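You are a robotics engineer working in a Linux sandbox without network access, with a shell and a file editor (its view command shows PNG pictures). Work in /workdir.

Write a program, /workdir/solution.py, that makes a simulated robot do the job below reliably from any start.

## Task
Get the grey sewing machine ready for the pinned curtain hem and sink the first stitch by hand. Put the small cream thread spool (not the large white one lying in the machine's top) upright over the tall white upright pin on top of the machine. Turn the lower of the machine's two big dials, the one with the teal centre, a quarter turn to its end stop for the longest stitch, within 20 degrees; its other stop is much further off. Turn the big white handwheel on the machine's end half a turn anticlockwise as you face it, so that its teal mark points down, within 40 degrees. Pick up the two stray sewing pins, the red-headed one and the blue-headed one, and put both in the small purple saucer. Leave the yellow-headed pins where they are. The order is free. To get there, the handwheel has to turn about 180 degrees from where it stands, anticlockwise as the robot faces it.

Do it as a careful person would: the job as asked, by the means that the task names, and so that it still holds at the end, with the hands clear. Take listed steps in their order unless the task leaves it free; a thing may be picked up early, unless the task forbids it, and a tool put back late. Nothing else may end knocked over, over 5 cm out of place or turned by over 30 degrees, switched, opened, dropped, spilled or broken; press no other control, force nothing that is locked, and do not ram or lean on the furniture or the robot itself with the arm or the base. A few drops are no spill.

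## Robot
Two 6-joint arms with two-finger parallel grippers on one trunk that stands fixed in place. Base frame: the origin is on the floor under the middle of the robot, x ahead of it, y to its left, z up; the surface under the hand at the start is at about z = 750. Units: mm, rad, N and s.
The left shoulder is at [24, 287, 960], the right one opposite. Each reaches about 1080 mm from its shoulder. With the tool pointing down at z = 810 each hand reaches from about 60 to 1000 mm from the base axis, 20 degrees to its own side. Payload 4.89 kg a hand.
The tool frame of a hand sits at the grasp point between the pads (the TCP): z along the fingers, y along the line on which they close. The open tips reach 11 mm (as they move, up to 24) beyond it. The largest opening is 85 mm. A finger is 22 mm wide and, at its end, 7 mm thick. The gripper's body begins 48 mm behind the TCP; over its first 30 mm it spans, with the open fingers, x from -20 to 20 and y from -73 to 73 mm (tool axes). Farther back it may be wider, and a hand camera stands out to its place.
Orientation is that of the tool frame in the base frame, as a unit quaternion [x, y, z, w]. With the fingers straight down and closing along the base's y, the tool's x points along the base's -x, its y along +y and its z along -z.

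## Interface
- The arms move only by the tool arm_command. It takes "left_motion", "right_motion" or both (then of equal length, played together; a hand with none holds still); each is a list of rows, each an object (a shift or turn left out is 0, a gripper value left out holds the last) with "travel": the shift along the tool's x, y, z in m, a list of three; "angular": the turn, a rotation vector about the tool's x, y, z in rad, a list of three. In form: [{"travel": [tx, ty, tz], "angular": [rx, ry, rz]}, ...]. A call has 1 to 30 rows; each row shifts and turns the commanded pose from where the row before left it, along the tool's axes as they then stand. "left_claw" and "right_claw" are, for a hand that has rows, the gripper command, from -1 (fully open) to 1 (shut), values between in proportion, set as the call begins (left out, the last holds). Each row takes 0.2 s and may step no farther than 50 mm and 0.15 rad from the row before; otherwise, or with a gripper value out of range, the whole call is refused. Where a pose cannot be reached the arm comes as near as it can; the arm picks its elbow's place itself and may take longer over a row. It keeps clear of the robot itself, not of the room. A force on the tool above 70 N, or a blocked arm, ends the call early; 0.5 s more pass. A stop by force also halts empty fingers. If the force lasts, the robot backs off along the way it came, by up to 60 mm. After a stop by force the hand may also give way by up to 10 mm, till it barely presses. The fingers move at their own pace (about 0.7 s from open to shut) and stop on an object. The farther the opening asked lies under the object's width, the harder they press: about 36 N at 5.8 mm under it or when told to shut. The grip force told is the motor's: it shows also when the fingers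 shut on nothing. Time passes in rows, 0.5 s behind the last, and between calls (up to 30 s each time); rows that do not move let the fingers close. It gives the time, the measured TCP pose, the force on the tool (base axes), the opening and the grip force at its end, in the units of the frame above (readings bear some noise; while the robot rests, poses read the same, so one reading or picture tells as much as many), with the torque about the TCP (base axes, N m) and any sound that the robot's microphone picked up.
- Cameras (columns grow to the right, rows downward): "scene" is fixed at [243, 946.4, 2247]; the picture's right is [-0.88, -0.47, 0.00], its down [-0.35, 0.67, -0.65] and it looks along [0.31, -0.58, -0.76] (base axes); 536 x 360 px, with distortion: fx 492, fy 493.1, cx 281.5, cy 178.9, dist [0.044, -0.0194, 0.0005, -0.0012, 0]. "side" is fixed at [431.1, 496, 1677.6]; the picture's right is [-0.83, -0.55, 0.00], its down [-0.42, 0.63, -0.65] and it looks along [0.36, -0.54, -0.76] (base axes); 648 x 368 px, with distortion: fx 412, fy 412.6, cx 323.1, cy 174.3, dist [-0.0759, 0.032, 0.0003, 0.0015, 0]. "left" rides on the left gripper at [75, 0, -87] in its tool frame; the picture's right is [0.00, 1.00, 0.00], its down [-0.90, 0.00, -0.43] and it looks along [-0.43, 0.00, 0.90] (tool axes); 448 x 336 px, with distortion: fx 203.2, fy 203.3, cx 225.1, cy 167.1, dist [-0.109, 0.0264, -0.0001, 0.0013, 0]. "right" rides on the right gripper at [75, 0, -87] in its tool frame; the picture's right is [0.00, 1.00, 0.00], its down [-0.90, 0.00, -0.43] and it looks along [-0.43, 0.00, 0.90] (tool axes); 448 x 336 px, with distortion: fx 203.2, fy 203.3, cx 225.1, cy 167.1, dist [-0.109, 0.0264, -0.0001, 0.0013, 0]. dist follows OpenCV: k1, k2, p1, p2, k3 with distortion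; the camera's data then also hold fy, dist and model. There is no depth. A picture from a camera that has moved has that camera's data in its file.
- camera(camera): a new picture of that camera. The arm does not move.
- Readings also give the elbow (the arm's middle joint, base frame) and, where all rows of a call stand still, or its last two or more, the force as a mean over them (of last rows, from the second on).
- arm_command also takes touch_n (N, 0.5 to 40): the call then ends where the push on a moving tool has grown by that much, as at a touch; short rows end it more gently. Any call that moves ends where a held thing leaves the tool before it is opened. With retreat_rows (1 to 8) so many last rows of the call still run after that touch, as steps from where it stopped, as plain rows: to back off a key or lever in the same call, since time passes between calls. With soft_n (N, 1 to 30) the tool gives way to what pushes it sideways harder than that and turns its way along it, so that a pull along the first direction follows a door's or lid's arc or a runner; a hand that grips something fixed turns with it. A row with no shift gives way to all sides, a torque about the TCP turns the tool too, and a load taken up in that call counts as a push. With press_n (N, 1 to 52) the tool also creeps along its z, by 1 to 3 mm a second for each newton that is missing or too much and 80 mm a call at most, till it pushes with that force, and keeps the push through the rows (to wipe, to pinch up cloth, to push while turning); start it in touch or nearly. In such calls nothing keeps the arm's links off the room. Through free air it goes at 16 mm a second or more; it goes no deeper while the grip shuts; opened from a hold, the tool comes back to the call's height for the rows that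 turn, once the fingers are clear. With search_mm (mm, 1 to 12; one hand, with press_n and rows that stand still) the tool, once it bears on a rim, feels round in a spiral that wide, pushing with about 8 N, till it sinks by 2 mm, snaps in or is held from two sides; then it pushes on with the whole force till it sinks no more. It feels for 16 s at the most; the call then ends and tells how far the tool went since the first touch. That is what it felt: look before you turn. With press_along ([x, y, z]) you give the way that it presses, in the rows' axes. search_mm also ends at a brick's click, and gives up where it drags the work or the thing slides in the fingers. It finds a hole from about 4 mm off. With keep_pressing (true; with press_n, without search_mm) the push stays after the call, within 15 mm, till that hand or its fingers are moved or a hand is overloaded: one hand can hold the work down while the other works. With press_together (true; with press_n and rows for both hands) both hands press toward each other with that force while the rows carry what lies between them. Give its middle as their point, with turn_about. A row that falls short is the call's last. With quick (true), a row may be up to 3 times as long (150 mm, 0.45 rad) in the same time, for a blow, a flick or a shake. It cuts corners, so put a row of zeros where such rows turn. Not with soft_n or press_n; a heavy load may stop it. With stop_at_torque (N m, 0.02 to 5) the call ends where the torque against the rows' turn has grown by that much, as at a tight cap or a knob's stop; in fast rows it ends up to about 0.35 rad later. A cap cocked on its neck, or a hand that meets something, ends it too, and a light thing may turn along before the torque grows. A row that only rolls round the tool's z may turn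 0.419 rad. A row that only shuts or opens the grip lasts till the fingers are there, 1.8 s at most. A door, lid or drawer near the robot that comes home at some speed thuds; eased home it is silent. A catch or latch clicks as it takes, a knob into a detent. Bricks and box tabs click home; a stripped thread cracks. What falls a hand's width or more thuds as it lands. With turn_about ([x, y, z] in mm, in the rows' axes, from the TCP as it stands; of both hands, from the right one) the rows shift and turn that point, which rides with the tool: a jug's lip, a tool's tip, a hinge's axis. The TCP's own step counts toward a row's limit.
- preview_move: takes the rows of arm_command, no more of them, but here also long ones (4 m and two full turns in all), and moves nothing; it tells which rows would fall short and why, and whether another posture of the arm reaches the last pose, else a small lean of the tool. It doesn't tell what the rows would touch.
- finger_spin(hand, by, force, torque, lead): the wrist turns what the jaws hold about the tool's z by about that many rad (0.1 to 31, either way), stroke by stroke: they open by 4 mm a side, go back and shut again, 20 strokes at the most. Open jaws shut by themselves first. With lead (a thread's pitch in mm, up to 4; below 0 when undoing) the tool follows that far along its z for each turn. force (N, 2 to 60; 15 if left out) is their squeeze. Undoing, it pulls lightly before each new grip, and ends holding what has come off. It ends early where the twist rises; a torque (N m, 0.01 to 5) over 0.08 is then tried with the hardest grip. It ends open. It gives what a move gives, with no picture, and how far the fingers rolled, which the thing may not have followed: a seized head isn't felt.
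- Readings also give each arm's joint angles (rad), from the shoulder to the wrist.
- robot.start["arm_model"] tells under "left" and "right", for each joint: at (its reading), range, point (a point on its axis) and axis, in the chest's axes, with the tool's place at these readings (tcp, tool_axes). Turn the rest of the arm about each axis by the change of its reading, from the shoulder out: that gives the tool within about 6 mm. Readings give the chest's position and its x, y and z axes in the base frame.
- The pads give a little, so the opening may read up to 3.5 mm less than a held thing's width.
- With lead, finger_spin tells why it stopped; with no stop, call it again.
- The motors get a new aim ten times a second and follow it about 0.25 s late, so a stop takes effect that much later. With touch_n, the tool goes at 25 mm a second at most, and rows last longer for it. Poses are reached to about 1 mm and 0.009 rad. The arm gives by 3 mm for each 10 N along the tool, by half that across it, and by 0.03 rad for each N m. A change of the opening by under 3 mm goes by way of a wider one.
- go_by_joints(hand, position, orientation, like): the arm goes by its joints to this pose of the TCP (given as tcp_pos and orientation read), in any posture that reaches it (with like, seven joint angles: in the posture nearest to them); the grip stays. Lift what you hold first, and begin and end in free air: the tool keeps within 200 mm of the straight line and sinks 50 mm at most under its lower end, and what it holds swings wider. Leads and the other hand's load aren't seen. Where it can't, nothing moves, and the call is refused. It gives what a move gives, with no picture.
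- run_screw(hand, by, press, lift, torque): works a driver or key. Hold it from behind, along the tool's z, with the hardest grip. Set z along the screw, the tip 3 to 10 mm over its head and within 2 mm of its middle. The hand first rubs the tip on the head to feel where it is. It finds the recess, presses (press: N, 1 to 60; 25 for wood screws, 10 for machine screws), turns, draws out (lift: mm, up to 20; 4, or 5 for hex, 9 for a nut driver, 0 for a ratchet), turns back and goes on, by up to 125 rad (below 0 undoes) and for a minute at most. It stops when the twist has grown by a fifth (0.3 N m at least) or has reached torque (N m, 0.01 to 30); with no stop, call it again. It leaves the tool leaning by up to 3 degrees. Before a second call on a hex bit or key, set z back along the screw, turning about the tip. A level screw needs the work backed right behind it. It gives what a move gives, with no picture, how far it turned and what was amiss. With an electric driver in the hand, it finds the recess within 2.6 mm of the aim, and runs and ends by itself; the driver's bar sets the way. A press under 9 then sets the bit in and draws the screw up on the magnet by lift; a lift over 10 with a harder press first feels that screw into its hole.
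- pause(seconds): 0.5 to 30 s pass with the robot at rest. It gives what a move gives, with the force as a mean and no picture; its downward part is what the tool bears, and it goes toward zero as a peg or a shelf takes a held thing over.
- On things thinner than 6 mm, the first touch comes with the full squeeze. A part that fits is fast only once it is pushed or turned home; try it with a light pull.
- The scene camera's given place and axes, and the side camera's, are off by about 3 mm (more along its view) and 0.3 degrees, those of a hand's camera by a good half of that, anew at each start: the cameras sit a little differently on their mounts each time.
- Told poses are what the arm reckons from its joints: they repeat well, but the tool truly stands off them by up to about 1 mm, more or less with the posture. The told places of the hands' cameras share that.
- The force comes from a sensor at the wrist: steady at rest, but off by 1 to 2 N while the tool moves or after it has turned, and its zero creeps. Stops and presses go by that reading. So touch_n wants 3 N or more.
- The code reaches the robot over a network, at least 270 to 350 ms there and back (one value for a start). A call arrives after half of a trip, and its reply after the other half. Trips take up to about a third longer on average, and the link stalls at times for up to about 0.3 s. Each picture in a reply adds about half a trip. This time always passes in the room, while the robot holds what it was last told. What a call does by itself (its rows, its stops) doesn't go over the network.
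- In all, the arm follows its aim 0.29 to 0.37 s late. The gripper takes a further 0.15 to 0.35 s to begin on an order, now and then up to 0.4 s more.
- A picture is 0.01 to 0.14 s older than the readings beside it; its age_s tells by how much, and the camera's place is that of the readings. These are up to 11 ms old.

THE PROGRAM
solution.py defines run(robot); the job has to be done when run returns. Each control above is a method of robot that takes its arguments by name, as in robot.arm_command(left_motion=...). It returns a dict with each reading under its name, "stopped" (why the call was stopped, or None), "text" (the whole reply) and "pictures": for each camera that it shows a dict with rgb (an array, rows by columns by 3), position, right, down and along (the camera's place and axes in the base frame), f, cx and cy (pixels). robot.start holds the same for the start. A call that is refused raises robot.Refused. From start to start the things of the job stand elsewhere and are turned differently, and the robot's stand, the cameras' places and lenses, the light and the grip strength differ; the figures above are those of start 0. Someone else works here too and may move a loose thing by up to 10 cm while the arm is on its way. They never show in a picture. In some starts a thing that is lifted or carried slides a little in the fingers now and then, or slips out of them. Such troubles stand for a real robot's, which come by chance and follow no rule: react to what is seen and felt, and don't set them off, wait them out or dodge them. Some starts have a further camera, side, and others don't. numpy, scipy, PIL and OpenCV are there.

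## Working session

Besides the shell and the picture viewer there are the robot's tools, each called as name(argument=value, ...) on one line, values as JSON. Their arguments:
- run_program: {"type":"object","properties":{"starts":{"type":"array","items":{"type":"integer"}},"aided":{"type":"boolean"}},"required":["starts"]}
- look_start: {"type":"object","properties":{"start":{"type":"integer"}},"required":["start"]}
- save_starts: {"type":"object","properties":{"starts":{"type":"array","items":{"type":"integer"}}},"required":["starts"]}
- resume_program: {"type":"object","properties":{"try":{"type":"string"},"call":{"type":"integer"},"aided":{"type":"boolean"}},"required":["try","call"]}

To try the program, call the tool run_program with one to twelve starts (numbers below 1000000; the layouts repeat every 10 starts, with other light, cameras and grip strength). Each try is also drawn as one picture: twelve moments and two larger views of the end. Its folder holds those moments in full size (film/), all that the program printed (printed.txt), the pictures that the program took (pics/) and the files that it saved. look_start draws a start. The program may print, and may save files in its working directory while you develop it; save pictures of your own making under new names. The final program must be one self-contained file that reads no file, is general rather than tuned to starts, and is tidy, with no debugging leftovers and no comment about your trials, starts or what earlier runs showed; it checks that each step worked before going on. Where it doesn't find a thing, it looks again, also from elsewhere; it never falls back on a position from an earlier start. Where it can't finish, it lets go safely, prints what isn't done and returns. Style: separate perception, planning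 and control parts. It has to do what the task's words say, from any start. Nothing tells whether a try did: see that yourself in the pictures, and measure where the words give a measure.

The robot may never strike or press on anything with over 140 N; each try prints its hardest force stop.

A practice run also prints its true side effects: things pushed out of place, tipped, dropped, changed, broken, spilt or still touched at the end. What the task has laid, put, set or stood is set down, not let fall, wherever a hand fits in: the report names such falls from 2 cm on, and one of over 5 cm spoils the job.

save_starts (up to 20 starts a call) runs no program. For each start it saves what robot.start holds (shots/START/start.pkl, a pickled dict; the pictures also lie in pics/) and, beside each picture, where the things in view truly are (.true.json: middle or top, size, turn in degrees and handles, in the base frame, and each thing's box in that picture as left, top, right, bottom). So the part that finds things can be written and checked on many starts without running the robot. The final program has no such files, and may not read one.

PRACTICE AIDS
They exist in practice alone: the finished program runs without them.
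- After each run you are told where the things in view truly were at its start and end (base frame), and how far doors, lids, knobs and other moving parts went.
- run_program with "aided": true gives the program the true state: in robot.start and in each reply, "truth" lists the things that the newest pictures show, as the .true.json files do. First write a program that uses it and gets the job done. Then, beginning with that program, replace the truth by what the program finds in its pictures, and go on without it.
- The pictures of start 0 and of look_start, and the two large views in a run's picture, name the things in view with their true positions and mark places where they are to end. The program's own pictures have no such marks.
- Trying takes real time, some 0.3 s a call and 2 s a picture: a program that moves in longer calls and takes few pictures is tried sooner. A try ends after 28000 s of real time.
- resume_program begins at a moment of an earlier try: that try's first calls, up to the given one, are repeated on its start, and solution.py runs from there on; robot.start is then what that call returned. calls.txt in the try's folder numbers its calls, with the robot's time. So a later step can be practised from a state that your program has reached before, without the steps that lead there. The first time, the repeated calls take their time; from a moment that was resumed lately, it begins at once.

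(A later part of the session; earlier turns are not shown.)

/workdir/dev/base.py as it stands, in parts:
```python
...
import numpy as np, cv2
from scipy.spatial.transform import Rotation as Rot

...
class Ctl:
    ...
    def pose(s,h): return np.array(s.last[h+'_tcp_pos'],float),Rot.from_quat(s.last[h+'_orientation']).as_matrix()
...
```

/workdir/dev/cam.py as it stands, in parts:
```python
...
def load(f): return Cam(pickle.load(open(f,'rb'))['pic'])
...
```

View /workdir/tmp/z.png

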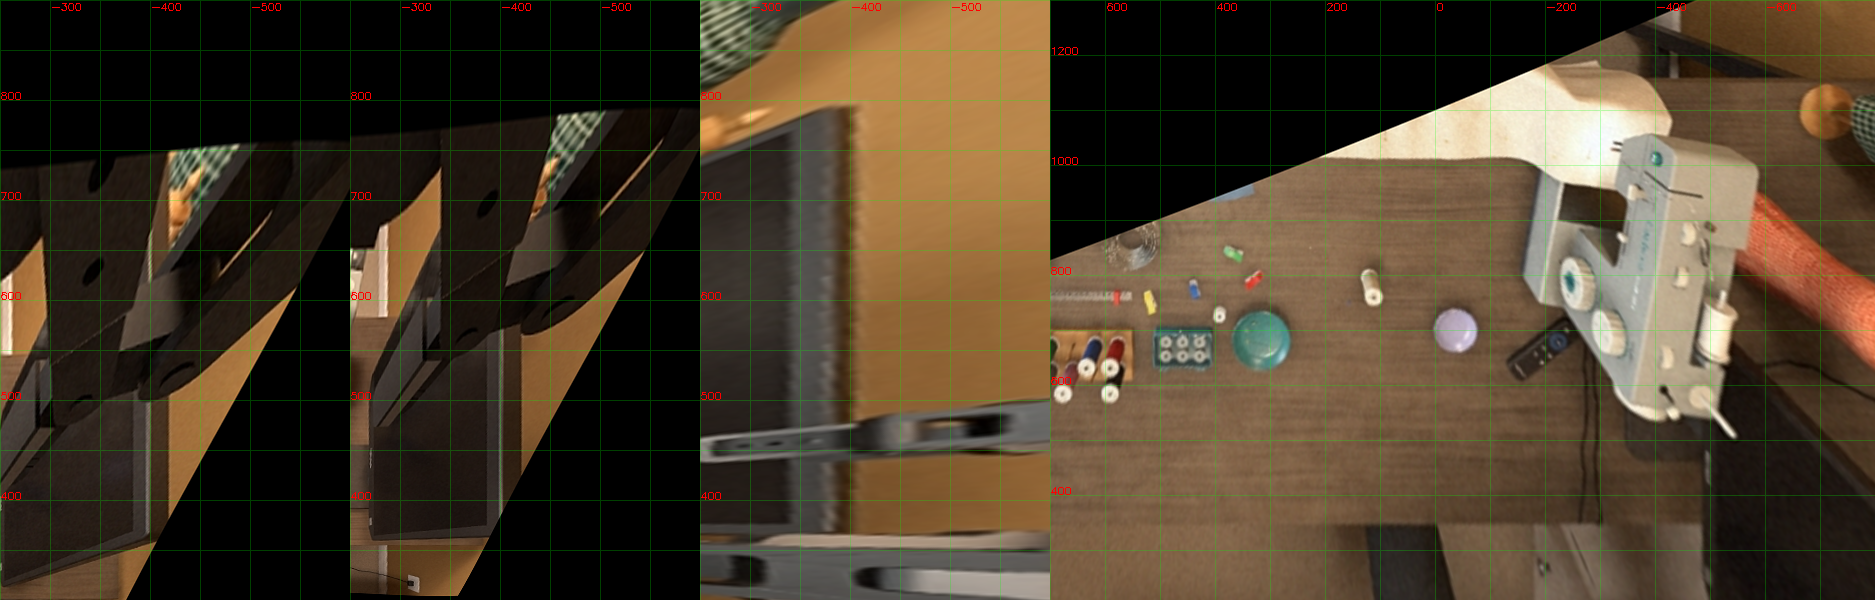

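View /workdir/tmp/z2.png

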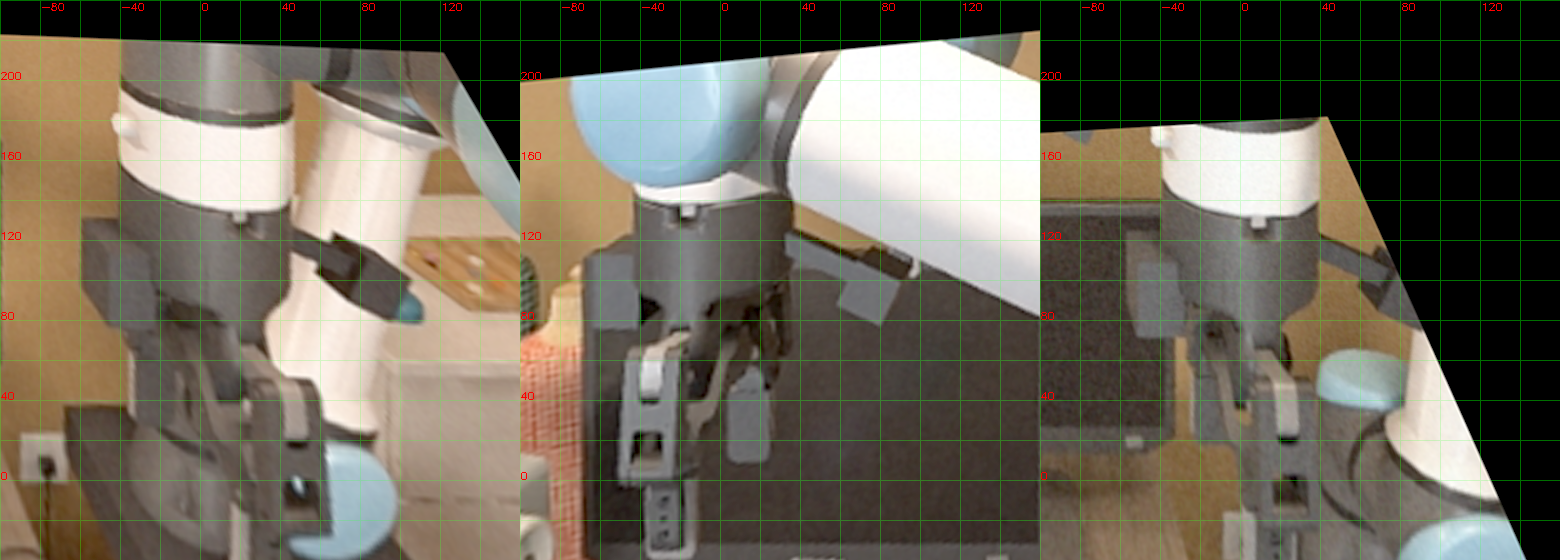

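```bash
mkdir -p /workdir/src; cd /workdir/src; cat > 00_head.py <<'E'
"""Gets the sewing machine ready: spool on its pin, stitch length dial to its stop,
handwheel half a turn, and the two stray pins into the saucer.

The file has three parts: perception (pictures to places), planning (places to
arm postures and paths) and control (paths to robot calls, and the job's steps).
Lengths are in mm, angles in rad, and places in the base frame unless said otherwise.
"""
import itertools
import math
from collections import namedtuple

import cv2
import numpy as np
from scipy.optimize import least_squares
from scipy.spatial.transform import Rotation

X, Y, Z = np.eye(3)
DEG = math.pi / 180
HANDS = ("left", "right")
TABLE = 750.0

# Sizes of the things. Places on the machine are (u, v, h): u runs from the handwheel's
# end toward the needle, v from the handwheel's axis toward the dials, h up from the table.
WHEEL_FACE, WHEEL_RADIUS = np.array([-27.0, 0.0, 226.0]), 34.0
DIAL_FACE, DIAL_RADIUS, DIAL_HUB_RADIUS = np.array([70.6, 73.5, 133.0]), 34.5, 14.5
UPPER_DIAL_FACE, UPPER_DIAL_RADIUS = np.array([62.5, 73.0, 228.0]), 26.0
POST_SEAT, POST_TIP, POST_RADIUS = np.array([36.9, -35.0, 288.0]), np.array([36.9, -35.0, 345.0]), 3.0
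SPOOL_RADIUS, SPOOL_HEIGHT = 14.5, 56.0
SAUCER_RADIUS, SAUCER_HEIGHT = 37.5, 14.0
PIN_LENGTH, PIN_HEAD_RADIUS = 39.0, 2.0

Pose = namedtuple("Pose", "p R")


def unit(v):
    return v / np.linalg.norm(v, axis=-1, keepdims=True)


def turn(axis, angle):
    """Rotation matrix about a unit axis; an array of angles gives a stack of them."""
    return Rotation.from_rotvec(np.multiply.outer(angle, axis)).as_matrix()


def heading(azimuth, dip=0.0):
    """Unit vector toward an azimuth, dipping below the horizontal."""
    return np.array([math.cos(azimuth) * math.cos(dip), math.sin(azimuth) * math.cos(dip), -math.sin(dip)])


def wrap(angle):
    return (angle + math.pi) % (2 * math.pi) - math.pi


def shifted(pose, by):
    return Pose(pose.p + by, pose.R)


def swung(pose, centre, axis, angle):
    """The pose after a turn about the axis through centre."""
    R = turn(axis, angle)
    return Pose(centre + R @ (pose.p - centre), R @ pose.R)


class Machine:
    """Where the sewing machine stands."""

    def __init__(self, x, y, yaw, z=TABLE):
        self.origin, self.yaw = np.array([x, y, z]), yaw
        self.axes = turn(Z, yaw)
        self.u, self.v = self.axes[:, 0], self.axes[:, 1]

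    def place(self, local):
        return self.origin + np.asarray(local, float) @ self.axes.T

    def local(self, points):
        return (points - self.origin) @ self.axes


E
cat > 20_kin.py <<'E'
# ======================================================================================
# Planning
# ======================================================================================

DOWN = np.diag([-1.0, 1.0, -1.0])
CAMERA_AT, CAMERA_PITCH = np.array([75.0, 0.0, -87.0]), 25.5 * DEG
OPEN = 85.0


def tip_reach(width):
    """How far the fingertips stand beyond the TCP; they swing on 57.5 mm links."""
    return math.sqrt(57.5 ** 2 - (width / 2 - 5.5) ** 2) - 33.0


def leaning(azimuth, tilt, roll=0.0):
    """Tool axes, tilted from straight down toward an azimuth; at roll 0 the camera is behind."""
    return turn(Z, azimuth) @ turn(Y, -tilt) @ DOWN @ turn(Z, roll)


def viewing(target, azimuth, dip, distance, roll=0.0):
    """The pose from which the hand's camera looks at target."""
    R = turn(heading(azimuth, dip), roll) @ leaning(azimuth, math.pi / 2 - dip - CAMERA_PITCH)
    return Pose(target - distance * heading(azimuth, dip) - R @ CAMERA_AT, R)


def between(a, b, step=15.0, twist=0.06):
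    """Poses along the straight way from a to b, without a."""
    spin = Rotation.from_matrix(a.R.T @ b.R).as_rotvec()
    n = max(1, math.ceil(np.linalg.norm(b.p - a.p) / step), math.ceil(np.linalg.norm(spin) / twist))
    parts = np.arange(1, n + 1) / n
    turns = Rotation.from_rotvec(np.outer(parts, spin)).as_matrix()
    return [Pose(a.p + t * (b.p - a.p), a.R @ R) for t, R in zip(parts, turns)]


def hand_balls(width):
    """Balls (x, y, z, radius in the tool frame) that cover the hand; the first six are the fingertips."""
    tip, half = tip_reach(width), width / 2
    finger = [(6.5, half + 3.5, tip - 4.5, 4.5), (-6.5, half + 3.5, tip - 4.5, 4.5), (0, half + 5, tip - 16, 10),
              (0, half + 7, tip - 31, 12), (0, half + 14, tip - 50, 19), (0, 0.4 * half + 38, -58, 21), (0, 40, -80, 21)]
    body = [(0, 0, -85, 36), (0, 0, -112, 43), (0, 0, -145, 44), (0, 0, -180, 44), (0, 0, -215, 44), (0, 0, -255, 44),
            (-42, 0, -102, 28), (55, 0, -113, 20), (81, 10, -100, 23), (81, -10, -100, 23)]
    return np.array([(x, side * y, z, r) for x, y, z, r in finger for side in (1, -1)] + body, float)


class Arm:
    """Kinematics of one arm, elbow up. The left arm is reckoned as the mirror image of the right."""
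    UPPER, FORE, SIDE, WRIST, HAND = 425.0, 392.0, 134.0, 100.0, 242.0

    def __init__(self, hand, start):
        model = start["arm_model"][hand]
        self.mirror = np.array([1.0, -1.0 if hand == "left" else 1.0, 1.0])
        self.base = np.add(start["chest position"], model["point"][0])
        self.low, self.high = (np.delete(model["range"], 2, axis=0) + [0.12, -0.12]).T
        self.low[2], self.high[2] = 0.25, 2.6
        self.low[4], self.high[4] = 0.35, 2.65

    def joints(self, poses):
        """Joint angles for each pose; NaN where it is out of reach."""
        p = (np.array([pose.p for pose in poses]) - self.base) * self.mirror
        R = np.array([pose.R for pose in poses]) * np.outer(self.mirror, self.mirror)
        wrist = p - self.HAND * R[:, :, 2]
        radius = np.hypot(wrist[:, 0], wrist[:, 1])
        with np.errstate(invalid="ignore"):
            pan = np.arctan2(wrist[:, 1], wrist[:, 0]) - np.arcsin(np.minimum(self.SIDE / radius, 1))
            R = turn(Z, -pan) @ R
            swing = np.arccos(np.clip(R[:, 1, 2], -1, 1))
            pitch = np.arctan2(-R[:, 0, 2], -R[:, 2, 2])
            out = np.sqrt(radius ** 2 - self.SIDE ** 2) - self.WRIST * np.cos(pitch)
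            up = wrist[:, 2] + self.WRIST * np.sin(pitch)
            elbow = np.arccos((out ** 2 + up ** 2 - self.UPPER ** 2 - self.FORE ** 2) / (2 * self.UPPER * self.FORE))
        lift = np.arctan2(out, up) - np.arctan2(self.FORE * np.sin(elbow), self.UPPER + self.FORE * np.cos(elbow))
        rest = (turn(Y, pitch) @ turn(X, math.pi / 2 - swing) @ DOWN).transpose(0, 2, 1) @ R
        q = np.column_stack([pan, lift, elbow, lift + elbow - pitch, swing, np.arctan2(rest[:, 1, 0], rest[:, 0, 0])])
        q[~np.all((q >= self.low) & (q <= self.high), axis=1)] = np.nan
        return q

    def _chain(self, q):
        """Elbow, wrist joint, wrist centre and the arm plane's normal (mirrored, from the base), and the tool axes."""
        pan = turn(Z, q[:, 0])
        pitch = pan @ turn(Y, q[:, 1] + q[:, 2] - q[:, 3])
        elbow = self.UPPER * (pan @ turn(Y, q[:, 1]))[:, :, 2]
        knuckle = elbow + self.FORE * (pan @ turn(Y, q[:, 1] + q[:, 2]))[:, :, 2]
        wrist = knuckle + self.SIDE * pan[:, :, 1] + self.WRIST * pitch[:, :, 0]
        return elbow, knuckle, wrist, pan[:, :, 1], pitch @ turn(X, math.pi / 2 - q[:, 4]) @ DOWN @ turn(Z, q[:, 5])

    def poses(self, q):
        _, _, wrist, _, R = self._chain(np.atleast_2d(q))
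        p = self.base + (wrist + self.HAND * R[:, :, 2]) * self.mirror
        return [Pose(*pose) for pose in zip(p, R * np.outer(self.mirror, self.mirror))]

    def balls(self, q, width):
        """Centres (posture by ball by 3) and radii of balls that cover the hand, then the arm's links."""
        elbow, knuckle, wrist, side, R = self._chain(np.atleast_2d(q))
        hand = hand_balls(width)
        centres = [(wrist + self.HAND * R[:, :, 2])[:, None] + np.einsum("nij,kj->nki", R, hand[:, :3])]
        radii = [hand[:, 3]]
        for a, b, radius, count in ((knuckle + 134 * side, wrist, 46, 4), (knuckle - 15 * side, knuckle + 100 * side, 45, 4),
                                    (elbow + 7 * side, knuckle + 7 * side, 42, 14), (elbow + 20 * side, elbow + 150 * side, 62, 4),
                                    (138 * side, elbow + 138 * side, 55, 9)):
            centres.append(a[:, None] + np.linspace(0, 1, count)[:, None] * (b - a)[:, None])
            radii.append(np.full(count, radius))
        return self.base + np.concatenate(centres, axis=1) * self.mirror, np.concatenate(radii)

    def ease(self, q):
        """The least distance of any joint from its limit, in rad."""
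        return float(np.minimum(q - self.low, self.high - q).min())


def box_distance(points, low, high):
    outside = np.maximum(np.asarray(low) - points, points - np.asarray(high))
    return np.linalg.norm(np.maximum(outside, 0), axis=-1) + np.minimum(outside.max(axis=-1), 0)


class Room:
    """What one arm has to keep clear of: table, machine, the things behind it, loose things and the other arm."""
    MACHINE = (((0, -62, 0), (328, 93, 85)), ((0, -62, 0), (332, 54, 286)), ((-28, -34, 192), (0, 34, 260)),
               ((36, 54, 98), (105, 81, 168)), ((36, 54, 202), (89, 74, 254)), ((5, -58, 286), (285, 28, 307)),
               ((33, -39, 286), (41, -31, 346)), ((-110, -60, 0), (0, -10, 50)), ((185, 54, 0), (380, 170, 85)),
               ((180, 54, 200), (330, 72, 270)))
    SPOOL_ON_POST = ((22, -50, 286), (52, -20, 346))
    # The monitor and the dress forms stand in a row behind the machine, square to the table.
    BACKDROP_TURN = 10.3 * DEG
    BACKDROP = (((-432, -290, 0), (20, -150, 427)), ((-325, -290, 0), (-90, -95, 25)), ((20, -600, 0), (400, -190, 480)))
    FINGERTIPS, FINGERS, HAND = 6, 14, 24

    def __init__(self, arm, machine, other_balls, loose=(), spool_placed=False):
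        self.arm, self.machine, self.other = arm, machine, other_balls
        self.loose = list(loose)
        self.boxes = self.MACHINE + ((self.SPOOL_ON_POST,) if spool_placed else ())

    def gaps(self, q, width):
        """Free space around each ball of the arm, posture by ball."""
        centres, radii = self.arm.balls(q, width)
        gap = centres[..., 2] - TABLE
        gap[:, self.FINGERS:] -= 20
        if self.machine is not None:
            local = self.machine.local(centres)
            square = local @ turn(Z, self.BACKDROP_TURN)
            for points, boxes in ((local, self.boxes), (square, self.BACKDROP)):
                for low, high in boxes:
                    gap = np.minimum(gap, box_distance(points, low, high))
        for centre, radius in self.loose:
            gap = np.minimum(gap, np.linalg.norm(centres - centre, axis=-1) - radius)
        others, other_radii = self.other
        apart = cdist(centres.reshape(-1, 3), others[0]) - other_radii - 25
        gap = np.minimum(gap, apart.min(axis=1).reshape(gap.shape))
        camera, forearm = slice(self.HAND - 2, self.HAND), slice(self.HAND + 4, self.HAND + 22)
        own = np.linalg.norm(centres[:, camera, None] - centres[:, None, forearm], axis=-1) - radii[forearm]
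        gap[:, camera] = np.minimum(gap[:, camera], own.min(axis=2))
        return gap - radii

    def clearance(self, q, width=OPEN, skip=0):
        """The least free space over the postures q, leaving out the first skip balls; -inf out of reach."""
        if np.isnan(q).any():
            return -math.inf
        return float(self.gaps(q, width)[:, skip:].min())

    def route(self, start, goal, width, margin=35.0):
        """A list of postures whose straight joins keep clear of the room, or None."""
        ends = self.gaps(np.array([start, goal]), width)

        def free(a, b):
            q = np.linspace(a, b, 2 + int(np.abs(b - a).max() / 0.03))
            need = np.full((len(q), ends.shape[1]), margin)
            for end, gap in zip((start, goal), ends):
                need = np.minimum(need, gap - 3 + 60 * np.abs(q - end)[:, :5].max(axis=1, keepdims=True))
            return bool(np.all(self.gaps(q, width) >= need))

        if free(start, goal):
            return [start, goal]
        random = np.random.default_rng(0)

        def near(centre, spread):
            q = centre + spread * (random.normal(size=6) * [0.6, 0.6, 0.8, 0.8, 0.6, 0] - [0, 0.8, 0, 0, 0, 0])
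            return np.clip(q, self.arm.low, self.arm.high)

        exits, entries = [start], [goal]
        for spread in np.linspace(0.1, 0.7, 150):
            part = random.uniform(0, 0.5)
            a, b = near(start + part * (goal - start), spread), near(goal + part * (start - goal), spread)
            if free(start, a):
                exits.append(a)
                for entry in [goal] + entries[:0:-1][:4]:
                    if free(a, entry):
                        return [start, a, entry, goal]
            if free(b, goal):
                entries.append(b)
                for way_out in [start] + exits[:0:-1][:4]:
                    if free(way_out, b):
                        return [start, way_out, b, goal]
        return None


E
sed -i 's/^from scipy.spatial.transform import Rotation/from scipy.spatial.distance import cdist\nfrom scipy.spatial.transform import Rotation/' 00_head.py
cd ..; cat > tmp/t.py <<'E'
exec(open('src/00_head.py').read()+open('src/20_kin.py').read())
import pickle,glob
st=pickle.load(open('shots/3/start.pkl','rb'))
A={h:Arm(h,st) for h in HANDS}
M=Machine(792,-241,-.18)
def Q(r,h): return np.delete(r[h+'_joint angles'],2)
def P(r,h): return Pose(np.array(r[h+'_tcp_pos']),Rotation.from_quat(r[h+'_orientation']).as_matrix())
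prev=st
for f in sorted(glob.glob('runs/003_start3/*t.pkl')):
    r=pickle.load(open(f,'rb'))['last']; h='left' if 'left' in f else 'right'; o='left' if h=='right' else 'right'
    room=Room(A[h],M,A[o].balls(Q(r,o),85))
    g=room.gaps(Q(r,h),85)[0]
    g2=room.gaps(A[h].joints(between(P(prev,h),P(r,h))),85).min(0)
    print(f[-13:],(A[h].poses(Q(r,h))[0].p-P(r,h).p).round(1),np.abs(A[h].joints([P(r,h)])[0]-Q(r,h)).max().round(4),g.min().round(),g.argmin(),g2.min().round(),g2.argmin())
    prev=r
E
python3 tmp/t.py
```

```text
/v01_left.pkl [ 0.4  0.6 -0.4] 0.0016 83.0 23 80.0 23
/v02_left.pkl [-0.5 -0.1 -0.4] 0.0016 53.0 2 53.0 2
/v03_left.pkl [ 0.5  0.6 -0.1] 0.0012 23.0 2 23.0 2
/v06_left.pkl [-0.1  0.   1. ] 0.0019 61.0 2 32.0 2
/v07_left.pkl [-0.2 -0.1  0.7] 0.0036 3.0 2 3.0 2
/v08_left.pkl [ 0.   0.3 -0.3] 0.0017 59.0 1 9.0 2
/v09_left.pkl [-0.1  0.2 -0.5] 0.001 21.0 3 21.0 3
v10_right.pkl [-0.2 -0.2  0.4] 0.0011 6.0 28 5.0 28
v11_right.pkl [-0.2  0.1 -0.6] 0.0023 1.0 28 0.0 28
v14_right.pkl [-0.  -0.3  0.5] 0.003 -46.0 28 -46.0 28
v17_right.pkl [-0.1 -0.4 -0. ] 0.0019 64.0 2 -36.0 28
v18_right.pkl [-0.2  0.7 -0.1] 0.0017 78.0 9 65.0 3
```

```bash
cd /workdir; python3 - <<'E'
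s=open('src/20_kin.py').read()
s=s.replace("(knuckle - 15 * side, knuckle + 100 * side, 45, 4)","(knuckle - 28 * side, knuckle + 95 * side, 50, 4)")
a=s.index("    MACHINE = ("); b=s.index("    # The monitor")
s=s[:a]+'''    MACHINE = {"bed": ((0, -62, 0), (328, 93, 85)), "body": ((0, -62, 0), (332, 54, 286)),
               "wheel": ((-28, -34, 192), (0, 34, 260)), "dial": ((36, 54, 98), (105, 81, 168)),
               "upper dial": ((36, 54, 202), (89, 74, 254)), "winder": ((5, -5, 286), (95, 28, 307)),
               "large spool": ((75, -58, 286), (285, 28, 307)), "post": ((33, -39, 286), (41, -31, 346)),
               "plug": ((-110, -60, 0), (0, -10, 50)), "hem": ((185, 54, 0), (380, 170, 85)),
               "levers": ((180, 54, 200), (330, 72, 270))}
    SPOOL_ON_POST = {"post": ((22, -50, 286), (52, -20, 346))}
'''+s[b:]
s=s.replace("self.boxes = self.MACHINE + ((self.SPOOL_ON_POST,) if spool_placed else ())","self.boxes = {**self.MACHINE, **(self.SPOOL_ON_POST if spool_placed else {})}")
s=s.replace("def __init__(self, arm, machine, other_balls, loose=(), spool_placed=False):","def __init__(self, arm, machine, other_balls, loose=(), spool_placed=False, touching=None):")
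s=s.replace("if spool_placed else {})}\n","if spool_placed else {})}\n        self.boxes.pop(touching, None)\n")
s=s.replace("((local, self.boxes), (square","((local, self.boxes.values()), (square")
open('src/20_kin.py','w').write(s)
E
cat > tmp/t.py <<'E'
exec(open('src/00_head.py').read()+open('src/20_kin.py').read())
import pickle,glob
st=pickle.load(open('shots/3/start.pkl','rb'))
A={h:Arm(h,st) for h in HANDS}
PARK=np.array([-0.05,-0.45,1.45,1.0,1.57,0])
print(A['right'].poses(PARK)[0].p)
def knob_pose(face,n,t,c,flip,depth,w=69):
    side=np.cross(Z,n)  # right as one faces it
    d=math.cos(t)*n+math.sin(t)*Z
    z=-d; y=-side*flip; R=np.column_stack([np.cross(y,z),y,z])
    low=(tip_reach(w)-4.5)*math.cos(t)+6.5*math.sin(t)+4.5
    corner=(tip_reach(w)-9)
    p=face+n*(low-depth)+Z*corner*math.sin(t)
    return swung(Pose(p,R),face,-n,c)
for off in [(0,0),(-100,-100),(-50,-50),(50,0),(0,-50),(50,-50),(100,0),(0,-100)]:
    M=Machine(792+off[0],-241+off[1],-.18)
    print('==',off)
    for name,face,n,depth in(('dial',M.place(DIAL_FACE),M.v,13),('wheel',M.place(WHEEL_FACE),-M.u,19)):
      for h,o in(('left','right'),('right','left')):
        room=Room(A[h],M,A[o].balls(PARK,85),touching=name)
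        out=[]
        for t in (0,15,30,45,60,70):
            best=None
            for flip in(1,-1):
                cs=np.arange(-180,181,5); q=A[h].joints([knob_pose(face,n,t*DEG,c*DEG,flip,depth) for c in cs])
                ok=~np.isnan(q[:,0])
                if ok.any():
                    g=room.gaps(q[ok],78); ok[ok]=(g[:,:14].min(1)>2)&(g[:,14:24].min(1)>8)&(g[:,24:].min(1)>20)
                for k,grp in itertools.groupby(range(len(cs)),lambda i:ok[i]):
                    grp=list(grp)
                    if k and(best is None or len(grp)>best[0]): best=(len(grp),int(cs[grp[0]]),int(cs[grp[-1]]),flip)
            if best: out.append((t,)+best[1:])
        print(name,h,out)
E
python3 tmp/t.py
```

```text
[ 311.29693272 -298.21970513 1312.38859913]
== (0, 0)
dial left [(30, 15, 60, 1), (45, 15, 55, 1), (60, 35, 60, 1)]
dial right [(60, 60, 60, 1)]
wheel left [(0, -165, 165, 1), (15, -125, 35, 1), (30, -105, 35, 1), (45, -100, 40, 1), (60, -100, 10, 1), (70, -95, -10, 1)]
wheel right [(15, -125, -40, 1), (30, -95, -30, -1), (45, -40, -25, 1), (60, -50, -20, 1), (70, -60, -25, 1)]
== (-100, -100)
dial left [(15, 5, 40, 1), (30, -5, 60, 1), (45, 5, 55, 1), (60, 35, 60, 1)]
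dial right [(15, -15, 10, 1), (30, -20, -20, 1), (60, 50, 60, 1)]
wheel left [(0, -165, 25, 1), (15, -125, 20, 1), (30, -105, 30, 1), (45, -100, 20, 1), (60, -100, 0, 1), (70, -95, -10, 1)]
wheel right [(15, -120, -40, 1), (30, -100, -25, -1), (45, -40, -20, 1), (60, -45, -20, 1), (70, -60, -20, 1)]
== (-50, -50)
dial left [(15, 25, 30, 1), (30, 0, 60, 1), (45, 10, 55, 1), (60, 35, 60, 1)]
dial right [(60, 55, 60, 1)]
wheel left [(0, -165, 165, 1), (15, -125, 25, 1), (30, -105, 30, 1), (45, -100, 30, 1), (60, -100, 5, 1), (70, -95, -10, 1)]
wheel right [(15, -125, -40, 1), (30, -95, -30, -1), (45, -40, -20, 1), (60, -50, -20, 1), (70, -60, -20, 1)]
== (50, 0)
dial left [(45, 35, 55, 1), (60, 35, 60, 1)]
dial right [(60, 60, 60, 1)]
wheel left [(0, -165, 165, 1), (15, -125, 40, 1), (30, -105, 35, 1), (45, -100, 15, 1), (60, -95, -10, 1), (70, -85, -25, 1)]
wheel right [(15, -125, -40, 1), (30, -95, -30, -1), (45, -40, -25, 1), (60, -50, -20, 1), (70, -60, -25, 1)]
== (0, -50)
dial left [(30, 45, 50, 1), (45, 25, 55, 1), (60, 35, 60, 1)]
dial right [(60, 55, 60, 1)]
wheel left [(0, -165, 165, 1), (15, -125, 30, 1), (30, -105, 30, 1), (45, -100, 10, 1), (60, -100, -10, 1), (70, -90, -25, 1)]
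wheel right [(15, -125, -40, 1), (30, -95, -30, -1), (45, -40, -20, 1), (60, -45, -20, 1), (70, -60, -20, 1)]
== (50, -50)
dial left [(60, 55, 60, 1)]
dial right [(60, 50, 60, 1)]
wheel left [(15, -105, 5, 1), (30, -105, 5, 1), (45, -100, -10, 1), (60, -85, -25, 1), (70, -75, -45, 1)]
wheel right [(15, -125, -40, 1), (30, -100, -25, -1), (45, -40, -20, 1), (60, -45, -20, 1), (70, -60, -20, 1)]
== (100, 0)
dial left []
dial right [(60, 55, 60, 1)]
wheel left [(15, -105, 10, 1), (30, -105, 10, 1), (45, -90, -10, 1), (60, -75, -30, 1), (70, -65, -50, 1)]
wheel right [(15, -125, -40, 1), (30, -95, -30, -1), (45, -40, -20, 1), (60, -50, -20, 1), (70, -60, -20, 1)]
== (0, -100)
dial left [(45, 55, 55, 1), (60, 45, 60, 1)]
dial right [(60, 45, 60, 1)]
wheel left [(15, -95, -10, 1), (30, -105, 0, 1), (45, -100, -10, 1), (60, -90, -25, 1), (70, -80, -40, 1)]
wheel right [(15, -125, -40, 1), (30, -100, -25, -1), (45, -65, -40, -1), (60, -45, -20, 1), (70, -55, -20, 1)]
```

```bash
cd /workdir; cat > src/30_ctl.py <<'E'
# ======================================================================================
# Control
# ======================================================================================

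class Trouble(Exception):
    """A step could not go on as planned."""


class Body:
    """Moves the arms, works the grippers and takes pictures."""

    def __init__(self, robot):
        self.robot, self.reading = robot, robot.start
        self.arms = {hand: Arm(hand, robot.start) for hand in HANDS}
        self.aim = {hand: self.pose(hand) for hand in HANDS}

    def pose(self, hand):
        return Pose(np.array(self.reading[hand + "_tcp_pos"], float),
                    Rotation.from_quat(self.reading[hand + "_orientation"]).as_matrix())

    def joints(self, hand):
        return np.delete(self.reading[hand + "_joint angles"], 2)

    def width(self, hand):
        return float(np.clip(self.reading[hand + "_width"], 0, OPEN))

    def force(self, hand):
        return np.array(self.reading[hand + "_force"], float)

    def look(self, camera):
        return View(self.robot.camera(camera=camera)["pictures"][camera])

    def follow(self, hand, poses, width=None, **options):
        """Plays one row for each pose. Returns why the motion ended early, or None."""
        if width is not None:
            options[hand + "_claw"] = float(np.clip(1 - 2 * width / OPEN, -1, 1))
        for first in range(0, len(poses), 30):
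            rows, aim = [], self.aim[hand]
            for pose in poses[first:first + 30]:
                rows.append({"travel": (aim.R.T @ (pose.p - aim.p) / 1000).tolist(),
                             "angular": Rotation.from_matrix(aim.R.T @ pose.R).as_rotvec().tolist()})
                aim = pose
            self.reading = self.robot.arm_command(**{hand + "_motion": rows}, **options)
            stopped = self.reading["stopped"]
            gave_way = stopped or "press_n" in options or "soft_n" in options
            self.aim[hand] = self.pose(hand) if gave_way else aim
            if stopped:
                return stopped
        return None

    def line(self, hand, goal, speed=100.0, width=None, **options):
        """Moves straight to goal at about speed mm/s."""
        return self.follow(hand, between(self.aim[hand], goal, 0.2 * speed, 0.1), width, **options)

    def grip(self, hand, width):
        self.follow(hand, [self.aim[hand]], width)

    def along(self, hand, route, speed=170.0, width=None):
        """Moves through a list of postures."""
        arm, poses = self.arms[hand], []
        for a, b in zip(route, route[1:]):
            fine = arm.poses(np.linspace(a, b, 21))
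            shift = max(np.linalg.norm(g.p - f.p) for f, g in zip(fine, fine[1:]))
            spin = max(Rotation.from_matrix(f.R.T @ g.R).magnitude() for f, g in zip(fine, fine[1:]))
            count = math.ceil(max(20 * shift / (0.2 * speed), 20 * spin / 0.125, np.abs(b - a).max() / 0.14))
            poses += arm.poses(np.linspace(a, b, count + 1))[1:]
        return self.follow(hand, poses, width)


E
cat > dev/dbg.py <<'E'
import pickle as _pk, time as _time
class View:
    def __init__(s,p): pass
LOG=open('log.txt','w',buffering=1)
def log(*a): print(*a,file=LOG)
class Spy:
    def __init__(s,robot):
        s.r=robot; s.start=robot.start; s.Refused=robot.Refused; s.truth={}; s.pins=[]; s.n=0; s.note(robot.start); s.all={0:robot.start.get('truth')}
    def note(s,r):
        for t in r.get('truth') or []: s.truth[t['name']]=t
        if r.get('pictures'): s.pins=[t for t in r.get('truth') or [] if t['name']=='loose pin']
    def camera(s,camera):
        r=s.r.camera(camera=camera); s.n+=1; s.note(r)
        _pk.dump({'pic':r['pictures'][camera],'truth':r.get('truth'),'last':getattr(s,'last',None)},open(f'v{s.n:03d}_{camera}.pkl','wb'))
        log(s.n,'camera',camera,[(t['name'][-6:],t.get('now',(t.get('centre'),t.get('yaw'),t.get('tilt')))) for t in r.get('truth') or [] if t['name'] in('handwheel','stitch length dial','loose pin','thread spool')])
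        return r
    def __getattr__(s,name):
        def f(**k):
            r=getattr(s.r,name)(**k); s.n+=1; s.note(r); s.last={a:b for a,b in r.items() if a!='pictures'}
            h='right' if 'right_motion' in k or k.get('hand')=='right' else 'left'
            extra=[l for l in r['text'].split('\n') if not l.startswith(('left','right','chest','clock'))]
            log(s.n,r.get('clock'),h,len(k.get(h+'_motion',[])),{a:(round(b,2) if isinstance(b,float) else b) for a,b in k.items() if 'motion' not in a},r.get(h+'_tcp_pos'),'F',r.get(h+'_force'),'T',r.get(h+'_torque'),'w',r.get(h+'_width'),r.get(h+'_gripper_force'),r['stopped'],extra)
            return r
        return f
PARK=np.array([-0.05,-0.45,1.45,1.0,1.57,0])
def travel(b,M,h,goal,width=None,**k):
    o='left' if h=='right' else 'right'
    room=Room(b.arms[h],M,b.arms[o].balls(b.joints(o),85),**k)
    q=goal if isinstance(goal,np.ndarray) else b.arms[h].joints([goal])[0]
    assert not np.isnan(q).any()
    rt=room.route(b.joints(h),q,max(b.width(h),width or 0))
    st=b.along(h,rt,width=width)
    log('   route',len(rt),'err',(b.pose(h).p-b.aim[h].p).round(1),Rotation.from_matrix(b.pose(h).R@b.aim[h].R.T).as_rotvec().round(4))
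    assert not st,st
def knob_pose(face,n,t,c,flip,depth,w=69):
    side=np.cross(Z,n)
    d=math.cos(t)*n+math.sin(t)*Z
    z=-d; y=-side*flip; R=np.column_stack([np.cross(y,z),y,z])
    low=(tip_reach(w)-4.5)*math.cos(t)+6.5*math.sin(t)+4.5
    corner=(tip_reach(w)-9)
    p=face+n*(low-depth)+Z*corner*math.sin(t)
    return swung(Pose(p,R),face,-n,c)
E
cat > dev/e3.py <<'E'
def run(robot):
    robot=Spy(robot); b=Body(robot); T=robot.truth
    M=Machine(*T['handwheel']['pivot'][:2],-.18)
    travel(b,M,'right',PARK)
    h='left'
    face,n=M.place(DIAL_FACE),M.v
    view=viewing(face,-60*DEG,20*DEG,220)
    travel(b,M,h,view); b.look(h)
    K=lambda c,back=0:shifted(knob_pose(face,n,40*DEG,c*DEG,1,13),n*back)
    travel(b,M,h,K(15,35))
    b.line(h,K(15),40,width=80); b.look(h)
    for i in range(3):
        b.grip(h,0)
        b.follow(h,[K(c) for c in range(17,52,2)],stop_at_torque=0.5)
        b.look(h)
        b.grip(h,77)
        b.line(h,K(15))
    b.line(h,K(15,35),width=85)
    travel(b,M,h,view); b.look(h)
    face,n=M.place(WHEEL_FACE),-M.u
    view=viewing(face,-20*DEG,10*DEG,200)
    travel(b,M,h,view); b.look(h)
    K=lambda c,back=0:shifted(knob_pose(face,n,0,c*DEG,1,19),n*back)
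    travel(b,M,h,K(20,40))
    b.line(h,K(20),40); b.look(h)
    b.grip(h,0)
    for k in range(3):
        b.follow(h,[K(20-60*k-c) for c in range(5,61,5)],stop_at_torque=1.0)
    b.look('scene')
    b.grip(h,85)
    b.line(h,K(-160,40))
    travel(b,M,h,view); b.look(h)
E
cat > mk.sh <<'E'
#!/bin/bash
cd /workdir; cat src/00_head.py src/20_kin.py src/30_ctl.py dev/dbg.py dev/$1.py > solution.py; python3 -m py_compile solution.py; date
E
chmod +x mk.sh; ./mk.sh e3
```

```text
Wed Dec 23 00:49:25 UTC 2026
```

run_program(starts=[2], aided=true)

```text
start 2: the program ran to its end; ended at 86 s after 38 calls; force stops 0; side effects: none; picture: runs/004_start2/film.png
truly, at the start (base frame, mm): thread spool middle [851.0, 134.0, 778.0], turned -130.0 degrees; upright spool pin top [772.0, -332.0, 1038.0], turned 170.0 degrees; stitch length dial middle [823.0, -241.0, 883.0], turned to 150.0 degrees (shut 0.0, open 240.0); handwheel middle [728.0, -289.0, 976.0], turned to 0.0 degrees (shut 0.0, open 360.0); small saucer middle [942.0, 225.0, 757.0], turned 69.0 degrees
truly, at the end (base frame, mm): thread spool middle [851.0, 134.0, 778.0], turned -130.0 degrees; upright spool pin top [772.0, -332.0, 1038.0], turned 170.0 degrees; stitch length dial middle [823.0, -241.0, 883.0], turned to 240.0 degrees (shut 0.0, open 240.0); handwheel middle [728.0, -289.0, 976.0], turned to 182.6 degrees (shut 0.0, open 360.0); small saucer middle [942.0, 225.0, 757.0], turned 69.0 degrees; winder spindle middle [778.0, -284.0, 1043.0], turned to 0.0 degrees (shut 0.0, open 360.0); stitch dial middle [815.0, -240.0, 978.0], turned to 0.0 degrees (shut 0.0, open 180.0); stitch width wheel middle [821.0, -286.0, 1022.0], turned to 50.0 degrees (shut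 0.0, open 100.0); power switch middle [740.0, -324.0, 819.0], turned to 14.0 degrees (shut -14.0, open 14.0); monitor middle [535.0, -480.0, 962.0], turned 90.0 degrees; large thread spool middle [862.0, -352.0, 1037.0], turned -100.0 degrees; sewing machine plug middle [711.0, -319.0, 790.0], turned -100.0 degrees; remote control middle [625.0, -240.0, 759.0], turned -142.0 degrees; sewing machine middle [919.0, -309.0, 922.0], turned 170.0 degrees; felt snippet middle [699.0, -351.0, 751.0], its own corners [[720.0, -364.0, 751.0], [687.0, -332.0, 751.0], [678.0, -339.0, 751.0], [712.0, -371.0, 751.0]], 100% lying open; needle position wheel middle [930.0, -306.0, 1022.0], turned to 50.0 degrees (shut 0.0, open 100.0)
truly, parts that move: stitch length dial turns from 0 (shut) to 240 (open) degrees: 150 at the start, 149.9 to 240 on the way, 240 at the end; handwheel turns from 0 (shut) to 360 (open) degrees: 0 at the start, 0 to 182.6 on the way, 182.6 at the end; stitch dial turns from 0 (shut) to 180 (open) degrees: 0 at the start, 0 to 0 on the way, 0 at the end; stitch width wheel turns from 0 (shut) to 100 (open) degrees: 50 at the start, 50 to 50 on the way, 50 at the end; needle position wheel turns from 0 (shut) to 100 (open) degrees: 50 at the start, 50 to 50 on the way, 50 at the end; reverse lever slides from 0 (shut) to 13 (open) mm: -0 at the start, -0 to -0 on the way, -0 at the end; thread tension wheel turns from 0 (shut) to 100 (open) degrees: 50 at the start, 50 to 50 on the way, 50 at the end; accessory flap turns from 0 (shut) to 88 (open) degrees: -0 at the start, -0 to -0 on the way, -0 at the end
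```

```bash
cd /workdir; cat runs/004*/log.txt | cut -c1-260
```

```text
1 2.0 right 5 {} [311.3, -297.5, 1312.6] F [0.1, 0.7, 0.0] T [-0.06, 0.03, 0.01] w 85.2 0.1 None []
   route 2 err [-0.2  0.6  0. ] [ 0.0012 -0.002   0.002 ]
2 7.2 left 21 {} [778.6, -151.3, 949.5] F [-3.3, -1.3, 0.4] T [0.19, -0.34, 0.23] w 85.2 0.0 None []
   route 2 err [0.1 0.1 0.7] [0.0033 0.0005 0.0006]
3 camera left [(' spool', ([851.0, 134.0, 778.0], -130.0, 0)), ('h dial', 150.0), ('dwheel', 0.0)]
4 10.1 left 7 {} [830.7, -191.4, 888.5] F [-3.0, -1.6, 0.4] T [0.24, -0.3, 0.19] w 85.2 0.0 None []
   route 4 err [0.2 0.4 0.7] [-0.0014 -0.0026  0.0027]
5 12.7 left 5 {'left_claw': -0.88} [824.7, -226.3, 887.8] F [-3.1, -2.0, 0.8] T [0.33, -0.29, 0.21] w 80.4 0.1 None []
6 camera left [(' spool', ([851.0, 134.0, 778.0], -130.0, 0)), ('h dial', 150.0), ('dwheel', 0.0)]
7 15.7 left 1 {'left_claw': 1.0} [824.9, -226.2, 888.0] F [-4.5, -0.3, 1.4] T [0.55, -0.33, -0.19] w 69.9 38.9 None []
8 20.3 left 18 {'stop_at_torque': 0.5} [822.6, -225.8, 886.6] F [6.0, -1.5, -0.8] T [-0.3, -0.08, 0.09] w 69.9 39.0 None []
9 camera left [(' spool', ([851.0, 134.0, 778.0], -130.0, 0)), ('h dial', 186.4), ('dwheel', -0.0)]
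10 23.0 left 1 {'left_claw': -0.81} [822.6, -225.8, 886.5] F [0.2, 0.7, -1.2] T [-0.16, -0.06, -0.05] w 77.7 0.0 None []
11 25.4 left 7 {} [823.9, -225.8, 887.6] F [0.5, -0.6, 0.7] T [0.12, 0.02, -0.05] w 77.7 0.0 None []
12 27.6 left 1 {'left_claw': 1.0} [824.7, -225.6, 888.4] F [2.2, 1.9, 3.6] T [0.12, 0.03, 0.01] w 69.9 38.6 None []
13 32.2 left 18 {'stop_at_torque': 0.5} [822.1, -225.1, 886.7] F [2.3, 0.4, 0.8] T [-0.43, -0.11, 0.4] w 69.9 38.4 None []
14 camera left [(' spool', ([851.0, 134.0, 778.0], -130.0, 0)), ('h dial', 222.1), ('dwheel', -0.0)]
15 35.5 left 1 {'left_claw': -0.81} [822.0, -225.1, 886.5] F [0.0, 0.3, -1.6] T [-0.2, -0.09, -0.02] w 77.7 0.2 None []
16 37.9 left 7 {} [822.9, -226.3, 887.6] F [-0.4, -1.4, -0.7] T [0.04, -0.05, 0.02] w 77.7 0.0 None []
17 40.1 left 1 {'left_claw': 1.0} [824.3, -225.5, 888.9] F [2.6, -1.3, 0.2] T [-0.21, -0.13, 0.21] w 69.9 38.1 None []
18 43.1 left 18 {'stop_at_torque': 0.5} [823.1, -225.2, 888.1] F [1.5, -0.6, 0.6] T [-0.08, 0.16, -0.18] w 69.9 38.8 stopped in row 12 (left hand): the torque grew by the amount asked; the commanded pose is now the measured one ['stopped in row 12 (left hand):
19 camera left [(' spool', ([851.0, 134.0, 778.0], -130.0, 0)), ('h dial', 240.0), ('dwheel', -0.0)]
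20 45.4 left 1 {'left_claw': -0.81} [823.2, -225.2, 888.1] F [1.1, 0.3, -0.2] T [-0.04, 0.07, -0.12] w 77.7 0.1 None []
21 47.2 left 4 {} [823.7, -226.5, 888.0] F [1.0, -0.9, -0.5] T [0.04, 0.11, -0.11] w 77.7 0.0 None []
22 49.2 left 2 {'left_claw': -1.0} [830.3, -192.4, 888.1] F [-0.1, -0.7, 0.1] T [0.08, -0.03, 0.01] w 85.2 0.0 None []
23 51.8 left 8 {} [778.1, -151.2, 949.1] F [1.2, 0.6, 0.9] T [0.03, 0.18, -0.11] w 85.2 0.0 None []
   route 4 err [-0.4  0.2  0.3] [-0.0037 -0.0028  0.0011]
24 camera left [(' spool', ([851.0, 134.0, 778.0], -130.0, 0)), ('h dial', 240.0), ('dwheel', -0.0)]
25 56.7 left 17 {} [637.5, -258.2, 1021.1] F [1.2, 3.0, -0.4] T [-0.24, 0.08, -0.31] w 85.2 0.1 None []
   route 4 err [-0.3 -0.3 -0.2] [-0.0031 -0.0001 -0.0008]
26 camera left [(' spool', ([851.0, 134.0, 778.0], -130.0, 0)), ('h dial', 240.0), ('dwheel', -0.0)]
27 59.8 left 8 {} [678.4, -279.8, 976.5] F [0.8, 3.5, -1.0] T [0.01, -0.16, -0.43] w 85.2 0.1 None []
   route 4 err [ 0.  -0.4  0.5] [ 0.0012  0.0037 -0.0049]
28 61.8 left 5 {} [717.6, -286.9, 975.9] F [-0.4, 3.1, -1.0] T [0.01, -0.14, -0.37] w 85.2 0.0 None []
29 camera left [(' spool', ([851.0, 134.0, 778.0], -130.0, 0)), ('h dial', 240.0), ('dwheel', -0.0)]
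30 64.7 left 1 {'left_claw': 1.0} [717.8, -286.9, 976.2] F [0.0, 1.0, -2.2] T [-0.07, -0.59, 0.58] w 69.6 38.3 None []
31 68.1 left 12 {'stop_at_torque': 1.0} [718.0, -287.2, 976.3] F [0.0, -3.7, 2.0] T [0.08, -0.07, -0.15] w 69.6 38.3 None []
32 71.5 left 12 {'stop_at_torque': 1.0} [717.5, -287.3, 976.5] F [1.6, -2.3, 6.0] T [-0.07, -0.57, 0.27] w 69.3 38.4 None []
33 74.9 left 12 {'stop_at_torque': 1.0} [718.3, -287.2, 976.9] F [-0.4, -1.3, 1.3] T [-0.05, -0.05, 0.19] w 69.3 38.1 None []
34 camera scene [(' spool', ([851.0, 134.0, 778.0], -130.0, 0)), ('h dial', 240.0), ('dwheel', 182.6)]
35 78.0 left 1 {'left_claw': -1.0} [718.7, -287.2, 976.9] F [1.1, 0.1, 0.5] T [0.0, 0.08, 0.02] w 85.2 0.1 None []
36 79.6 left 3 {} [678.7, -279.9, 976.2] F [1.7, 0.4, 0.0] T [0.0, 0.03, -0.03] w 85.2 0.1 None []
37 85.6 left 25 {} [638.5, -257.7, 1021.0] F [2.3, -0.5, -0.7] T [-0.07, 0.11, 0.0] w 85.2 0.0 None []
   route 4 err [ 0.7  0.2 -0.3] [ 0.0048  0.0031 -0.0016]
38 camera left [(' spool', ([851.0, 134.0, 778.0], -130.0, 0)), ('h dial', 240.0), ('dwheel', 182.6)]
```

```bash
cd /workdir; cat > tmp/t.py <<'E'
exec(open('src/00_head.py').read()+open('src/20_kin.py').read())
import pickle,glob,json
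st=pickle.load(open('shots/3/start.pkl','rb'))
A={h:Arm(h,st) for h in HANDS}
PARK=np.array([-0.05,-0.45,1.45,1.0,1.57,0])
def sp(foot,az,t,roll,h=32):
    R=leaning(az,t,roll); return Pose(foot+Z*h-8*R[:,2],R)
def rng(ok,cs):
    return [(int(cs[g[0]]),int(cs[g[-1]])) for k,g in((k,list(g)) for k,g in itertools.groupby(range(len(cs)),lambda i:ok[i])) if k]
for s in (0,1,2,4,7,9):
    th={t['name']:t for t in json.load(open(f'shots/{s}/pics/000_scene.true.json'))['things']}
    M=Machine(*th['handwheel']['pivot'][:2],-.18); foot=np.array(th['thread spool']['centre'])-Z*28
    print('==',s,foot)
    h,o='right','left'
    room=Room(A[h],M,A[o].balls(PARK,85),touching='post')
    for t,roll in[(0,0),(15,0),(25,0),(35,0),(25,180),(40,180),(55,180),(70,180)]:
        out=[]
        cs=np.arange(-120,121,5)
        for f,ups in((foot,(0,70)),(M.place(POST_SEAT),(0,75))):
            ok=np.ones(len(cs),bool)
            for up in ups:
                q=A[h].joints([sp(f+Z*up,c*DEG,t*DEG,roll*DEG) for c in cs]); ok&=~np.isnan(q[:,0])
                if ok.any():
                    g=room.gaps(q[ok],50); ok[ok]=(g[:,:14].min(1)>3)&(g[:,14:24].min(1)>10)&(g[:,24:].min(1)>25)
            out.append(rng(ok,cs))
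        print(t,roll,'pick',out[0],'place',out[1])
E
python3 tmp/t.py
```

```text
== 0 [826.   1. 750.]
0 0 pick [] place [(-120, -60), (40, 60), (105, 120)]
15 0 pick [] place [(-80, -55), (40, 40)]
25 0 pick [(-75, -5)] place [(-80, -55), (25, 30)]
35 0 pick [(-70, 40)] place [(-80, -50)]
25 180 pick [(-75, -5)] place [(-80, -55), (25, 55)]
40 180 pick [(-70, 5), (35, 35)] place [(-85, -55)]
55 180 pick [(-60, 0)] place [(-75, -45)]
70 180 pick [] place [(-50, -40)]
== 1 [681.  14. 750.]
0 0 pick [(-120, 120)] place [(-120, -60), (40, 60), (105, 120)]
15 0 pick [(-120, 80)] place [(-120, -55), (40, 40), (110, 120)]
25 0 pick [(-120, 65)] place [(-120, -55), (25, 30), (110, 120)]
35 0 pick [(-120, 70)] place [(-120, -50)]
25 180 pick [(-120, 10), (40, 65)] place [(-120, -55), (25, 55), (105, 120)]
40 180 pick [(-105, 10), (40, 75)] place [(-120, -50)]
55 180 pick [(-50, 10), (40, 45), (80, 80)] place [(-80, -45)]
70 180 pick [] place [(-55, -35)]
== 2 [851. 134. 750.]
0 0 pick [] place [(-120, -60), (40, 60), (105, 120)]
15 0 pick [(10, 65)] place [(-120, -55), (40, 40), (110, 120)]
25 0 pick [(-20, 65)] place [(-120, -55), (25, 30), (110, 120)]
35 0 pick [(-25, 50)] place [(-110, -50)]
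25 180 pick [(-20, 15), (40, 65)] place [(-120, -55), (25, 55), (105, 120)]
40 180 pick [(-30, 10), (40, 45)] place [(-105, -55)]
55 180 pick [(-30, 10)] place [(-80, -45)]
70 180 pick [] place [(-55, -35)]
== 4 [900. 200. 750.]
0 0 pick [] place [(-120, -60), (40, 60), (105, 120)]
15 0 pick [] place [(-80, -55), (40, 40)]
25 0 pick [] place [(-80, -55), (25, 30)]
35 0 pick [(35, 45)] place [(-80, -50)]
25 180 pick [] place [(-80, -55), (25, 55)]
40 180 pick [(15, 15), (45, 50)] place [(-85, -55)]
55 180 pick [(10, 10)] place [(-75, -45)]
70 180 pick [] place [(-50, -40)]
== 7 [859.  66. 750.]
0 0 pick [] place []
15 0 pick [(-30, 20)] place [(40, 40)]
25 0 pick [(-40, 35)] place [(-60, -55), (25, 30)]
35 0 pick [(-45, 50)] place [(-65, -50)]
25 180 pick [(-40, 10), (35, 35)] place [(-60, -55), (25, 55)]
40 180 pick [(-45, 10), (40, 55)] place [(-70, -55)]
55 180 pick [(-45, 5)] place [(-75, -45)]
70 180 pick [] place [(-50, -35)]
== 9 [716. 179. 750.]
0 0 pick [(-120, 120)] place [(-120, -60), (40, 60), (105, 120)]
15 0 pick [(-60, 120)] place [(-95, -55), (40, 40)]
25 0 pick [(-55, 120)] place [(-95, -55), (25, 30)]
35 0 pick [(-50, 120)] place [(-95, -50)]
25 180 pick [(-55, 20), (50, 120)] place [(-95, -55), (25, 55)]
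40 180 pick [(-50, 20), (50, 120)] place [(-95, -55)]
55 180 pick [(-45, 15), (50, 95)] place [(-80, -45)]
70 180 pick [] place [(-55, -35)]
```

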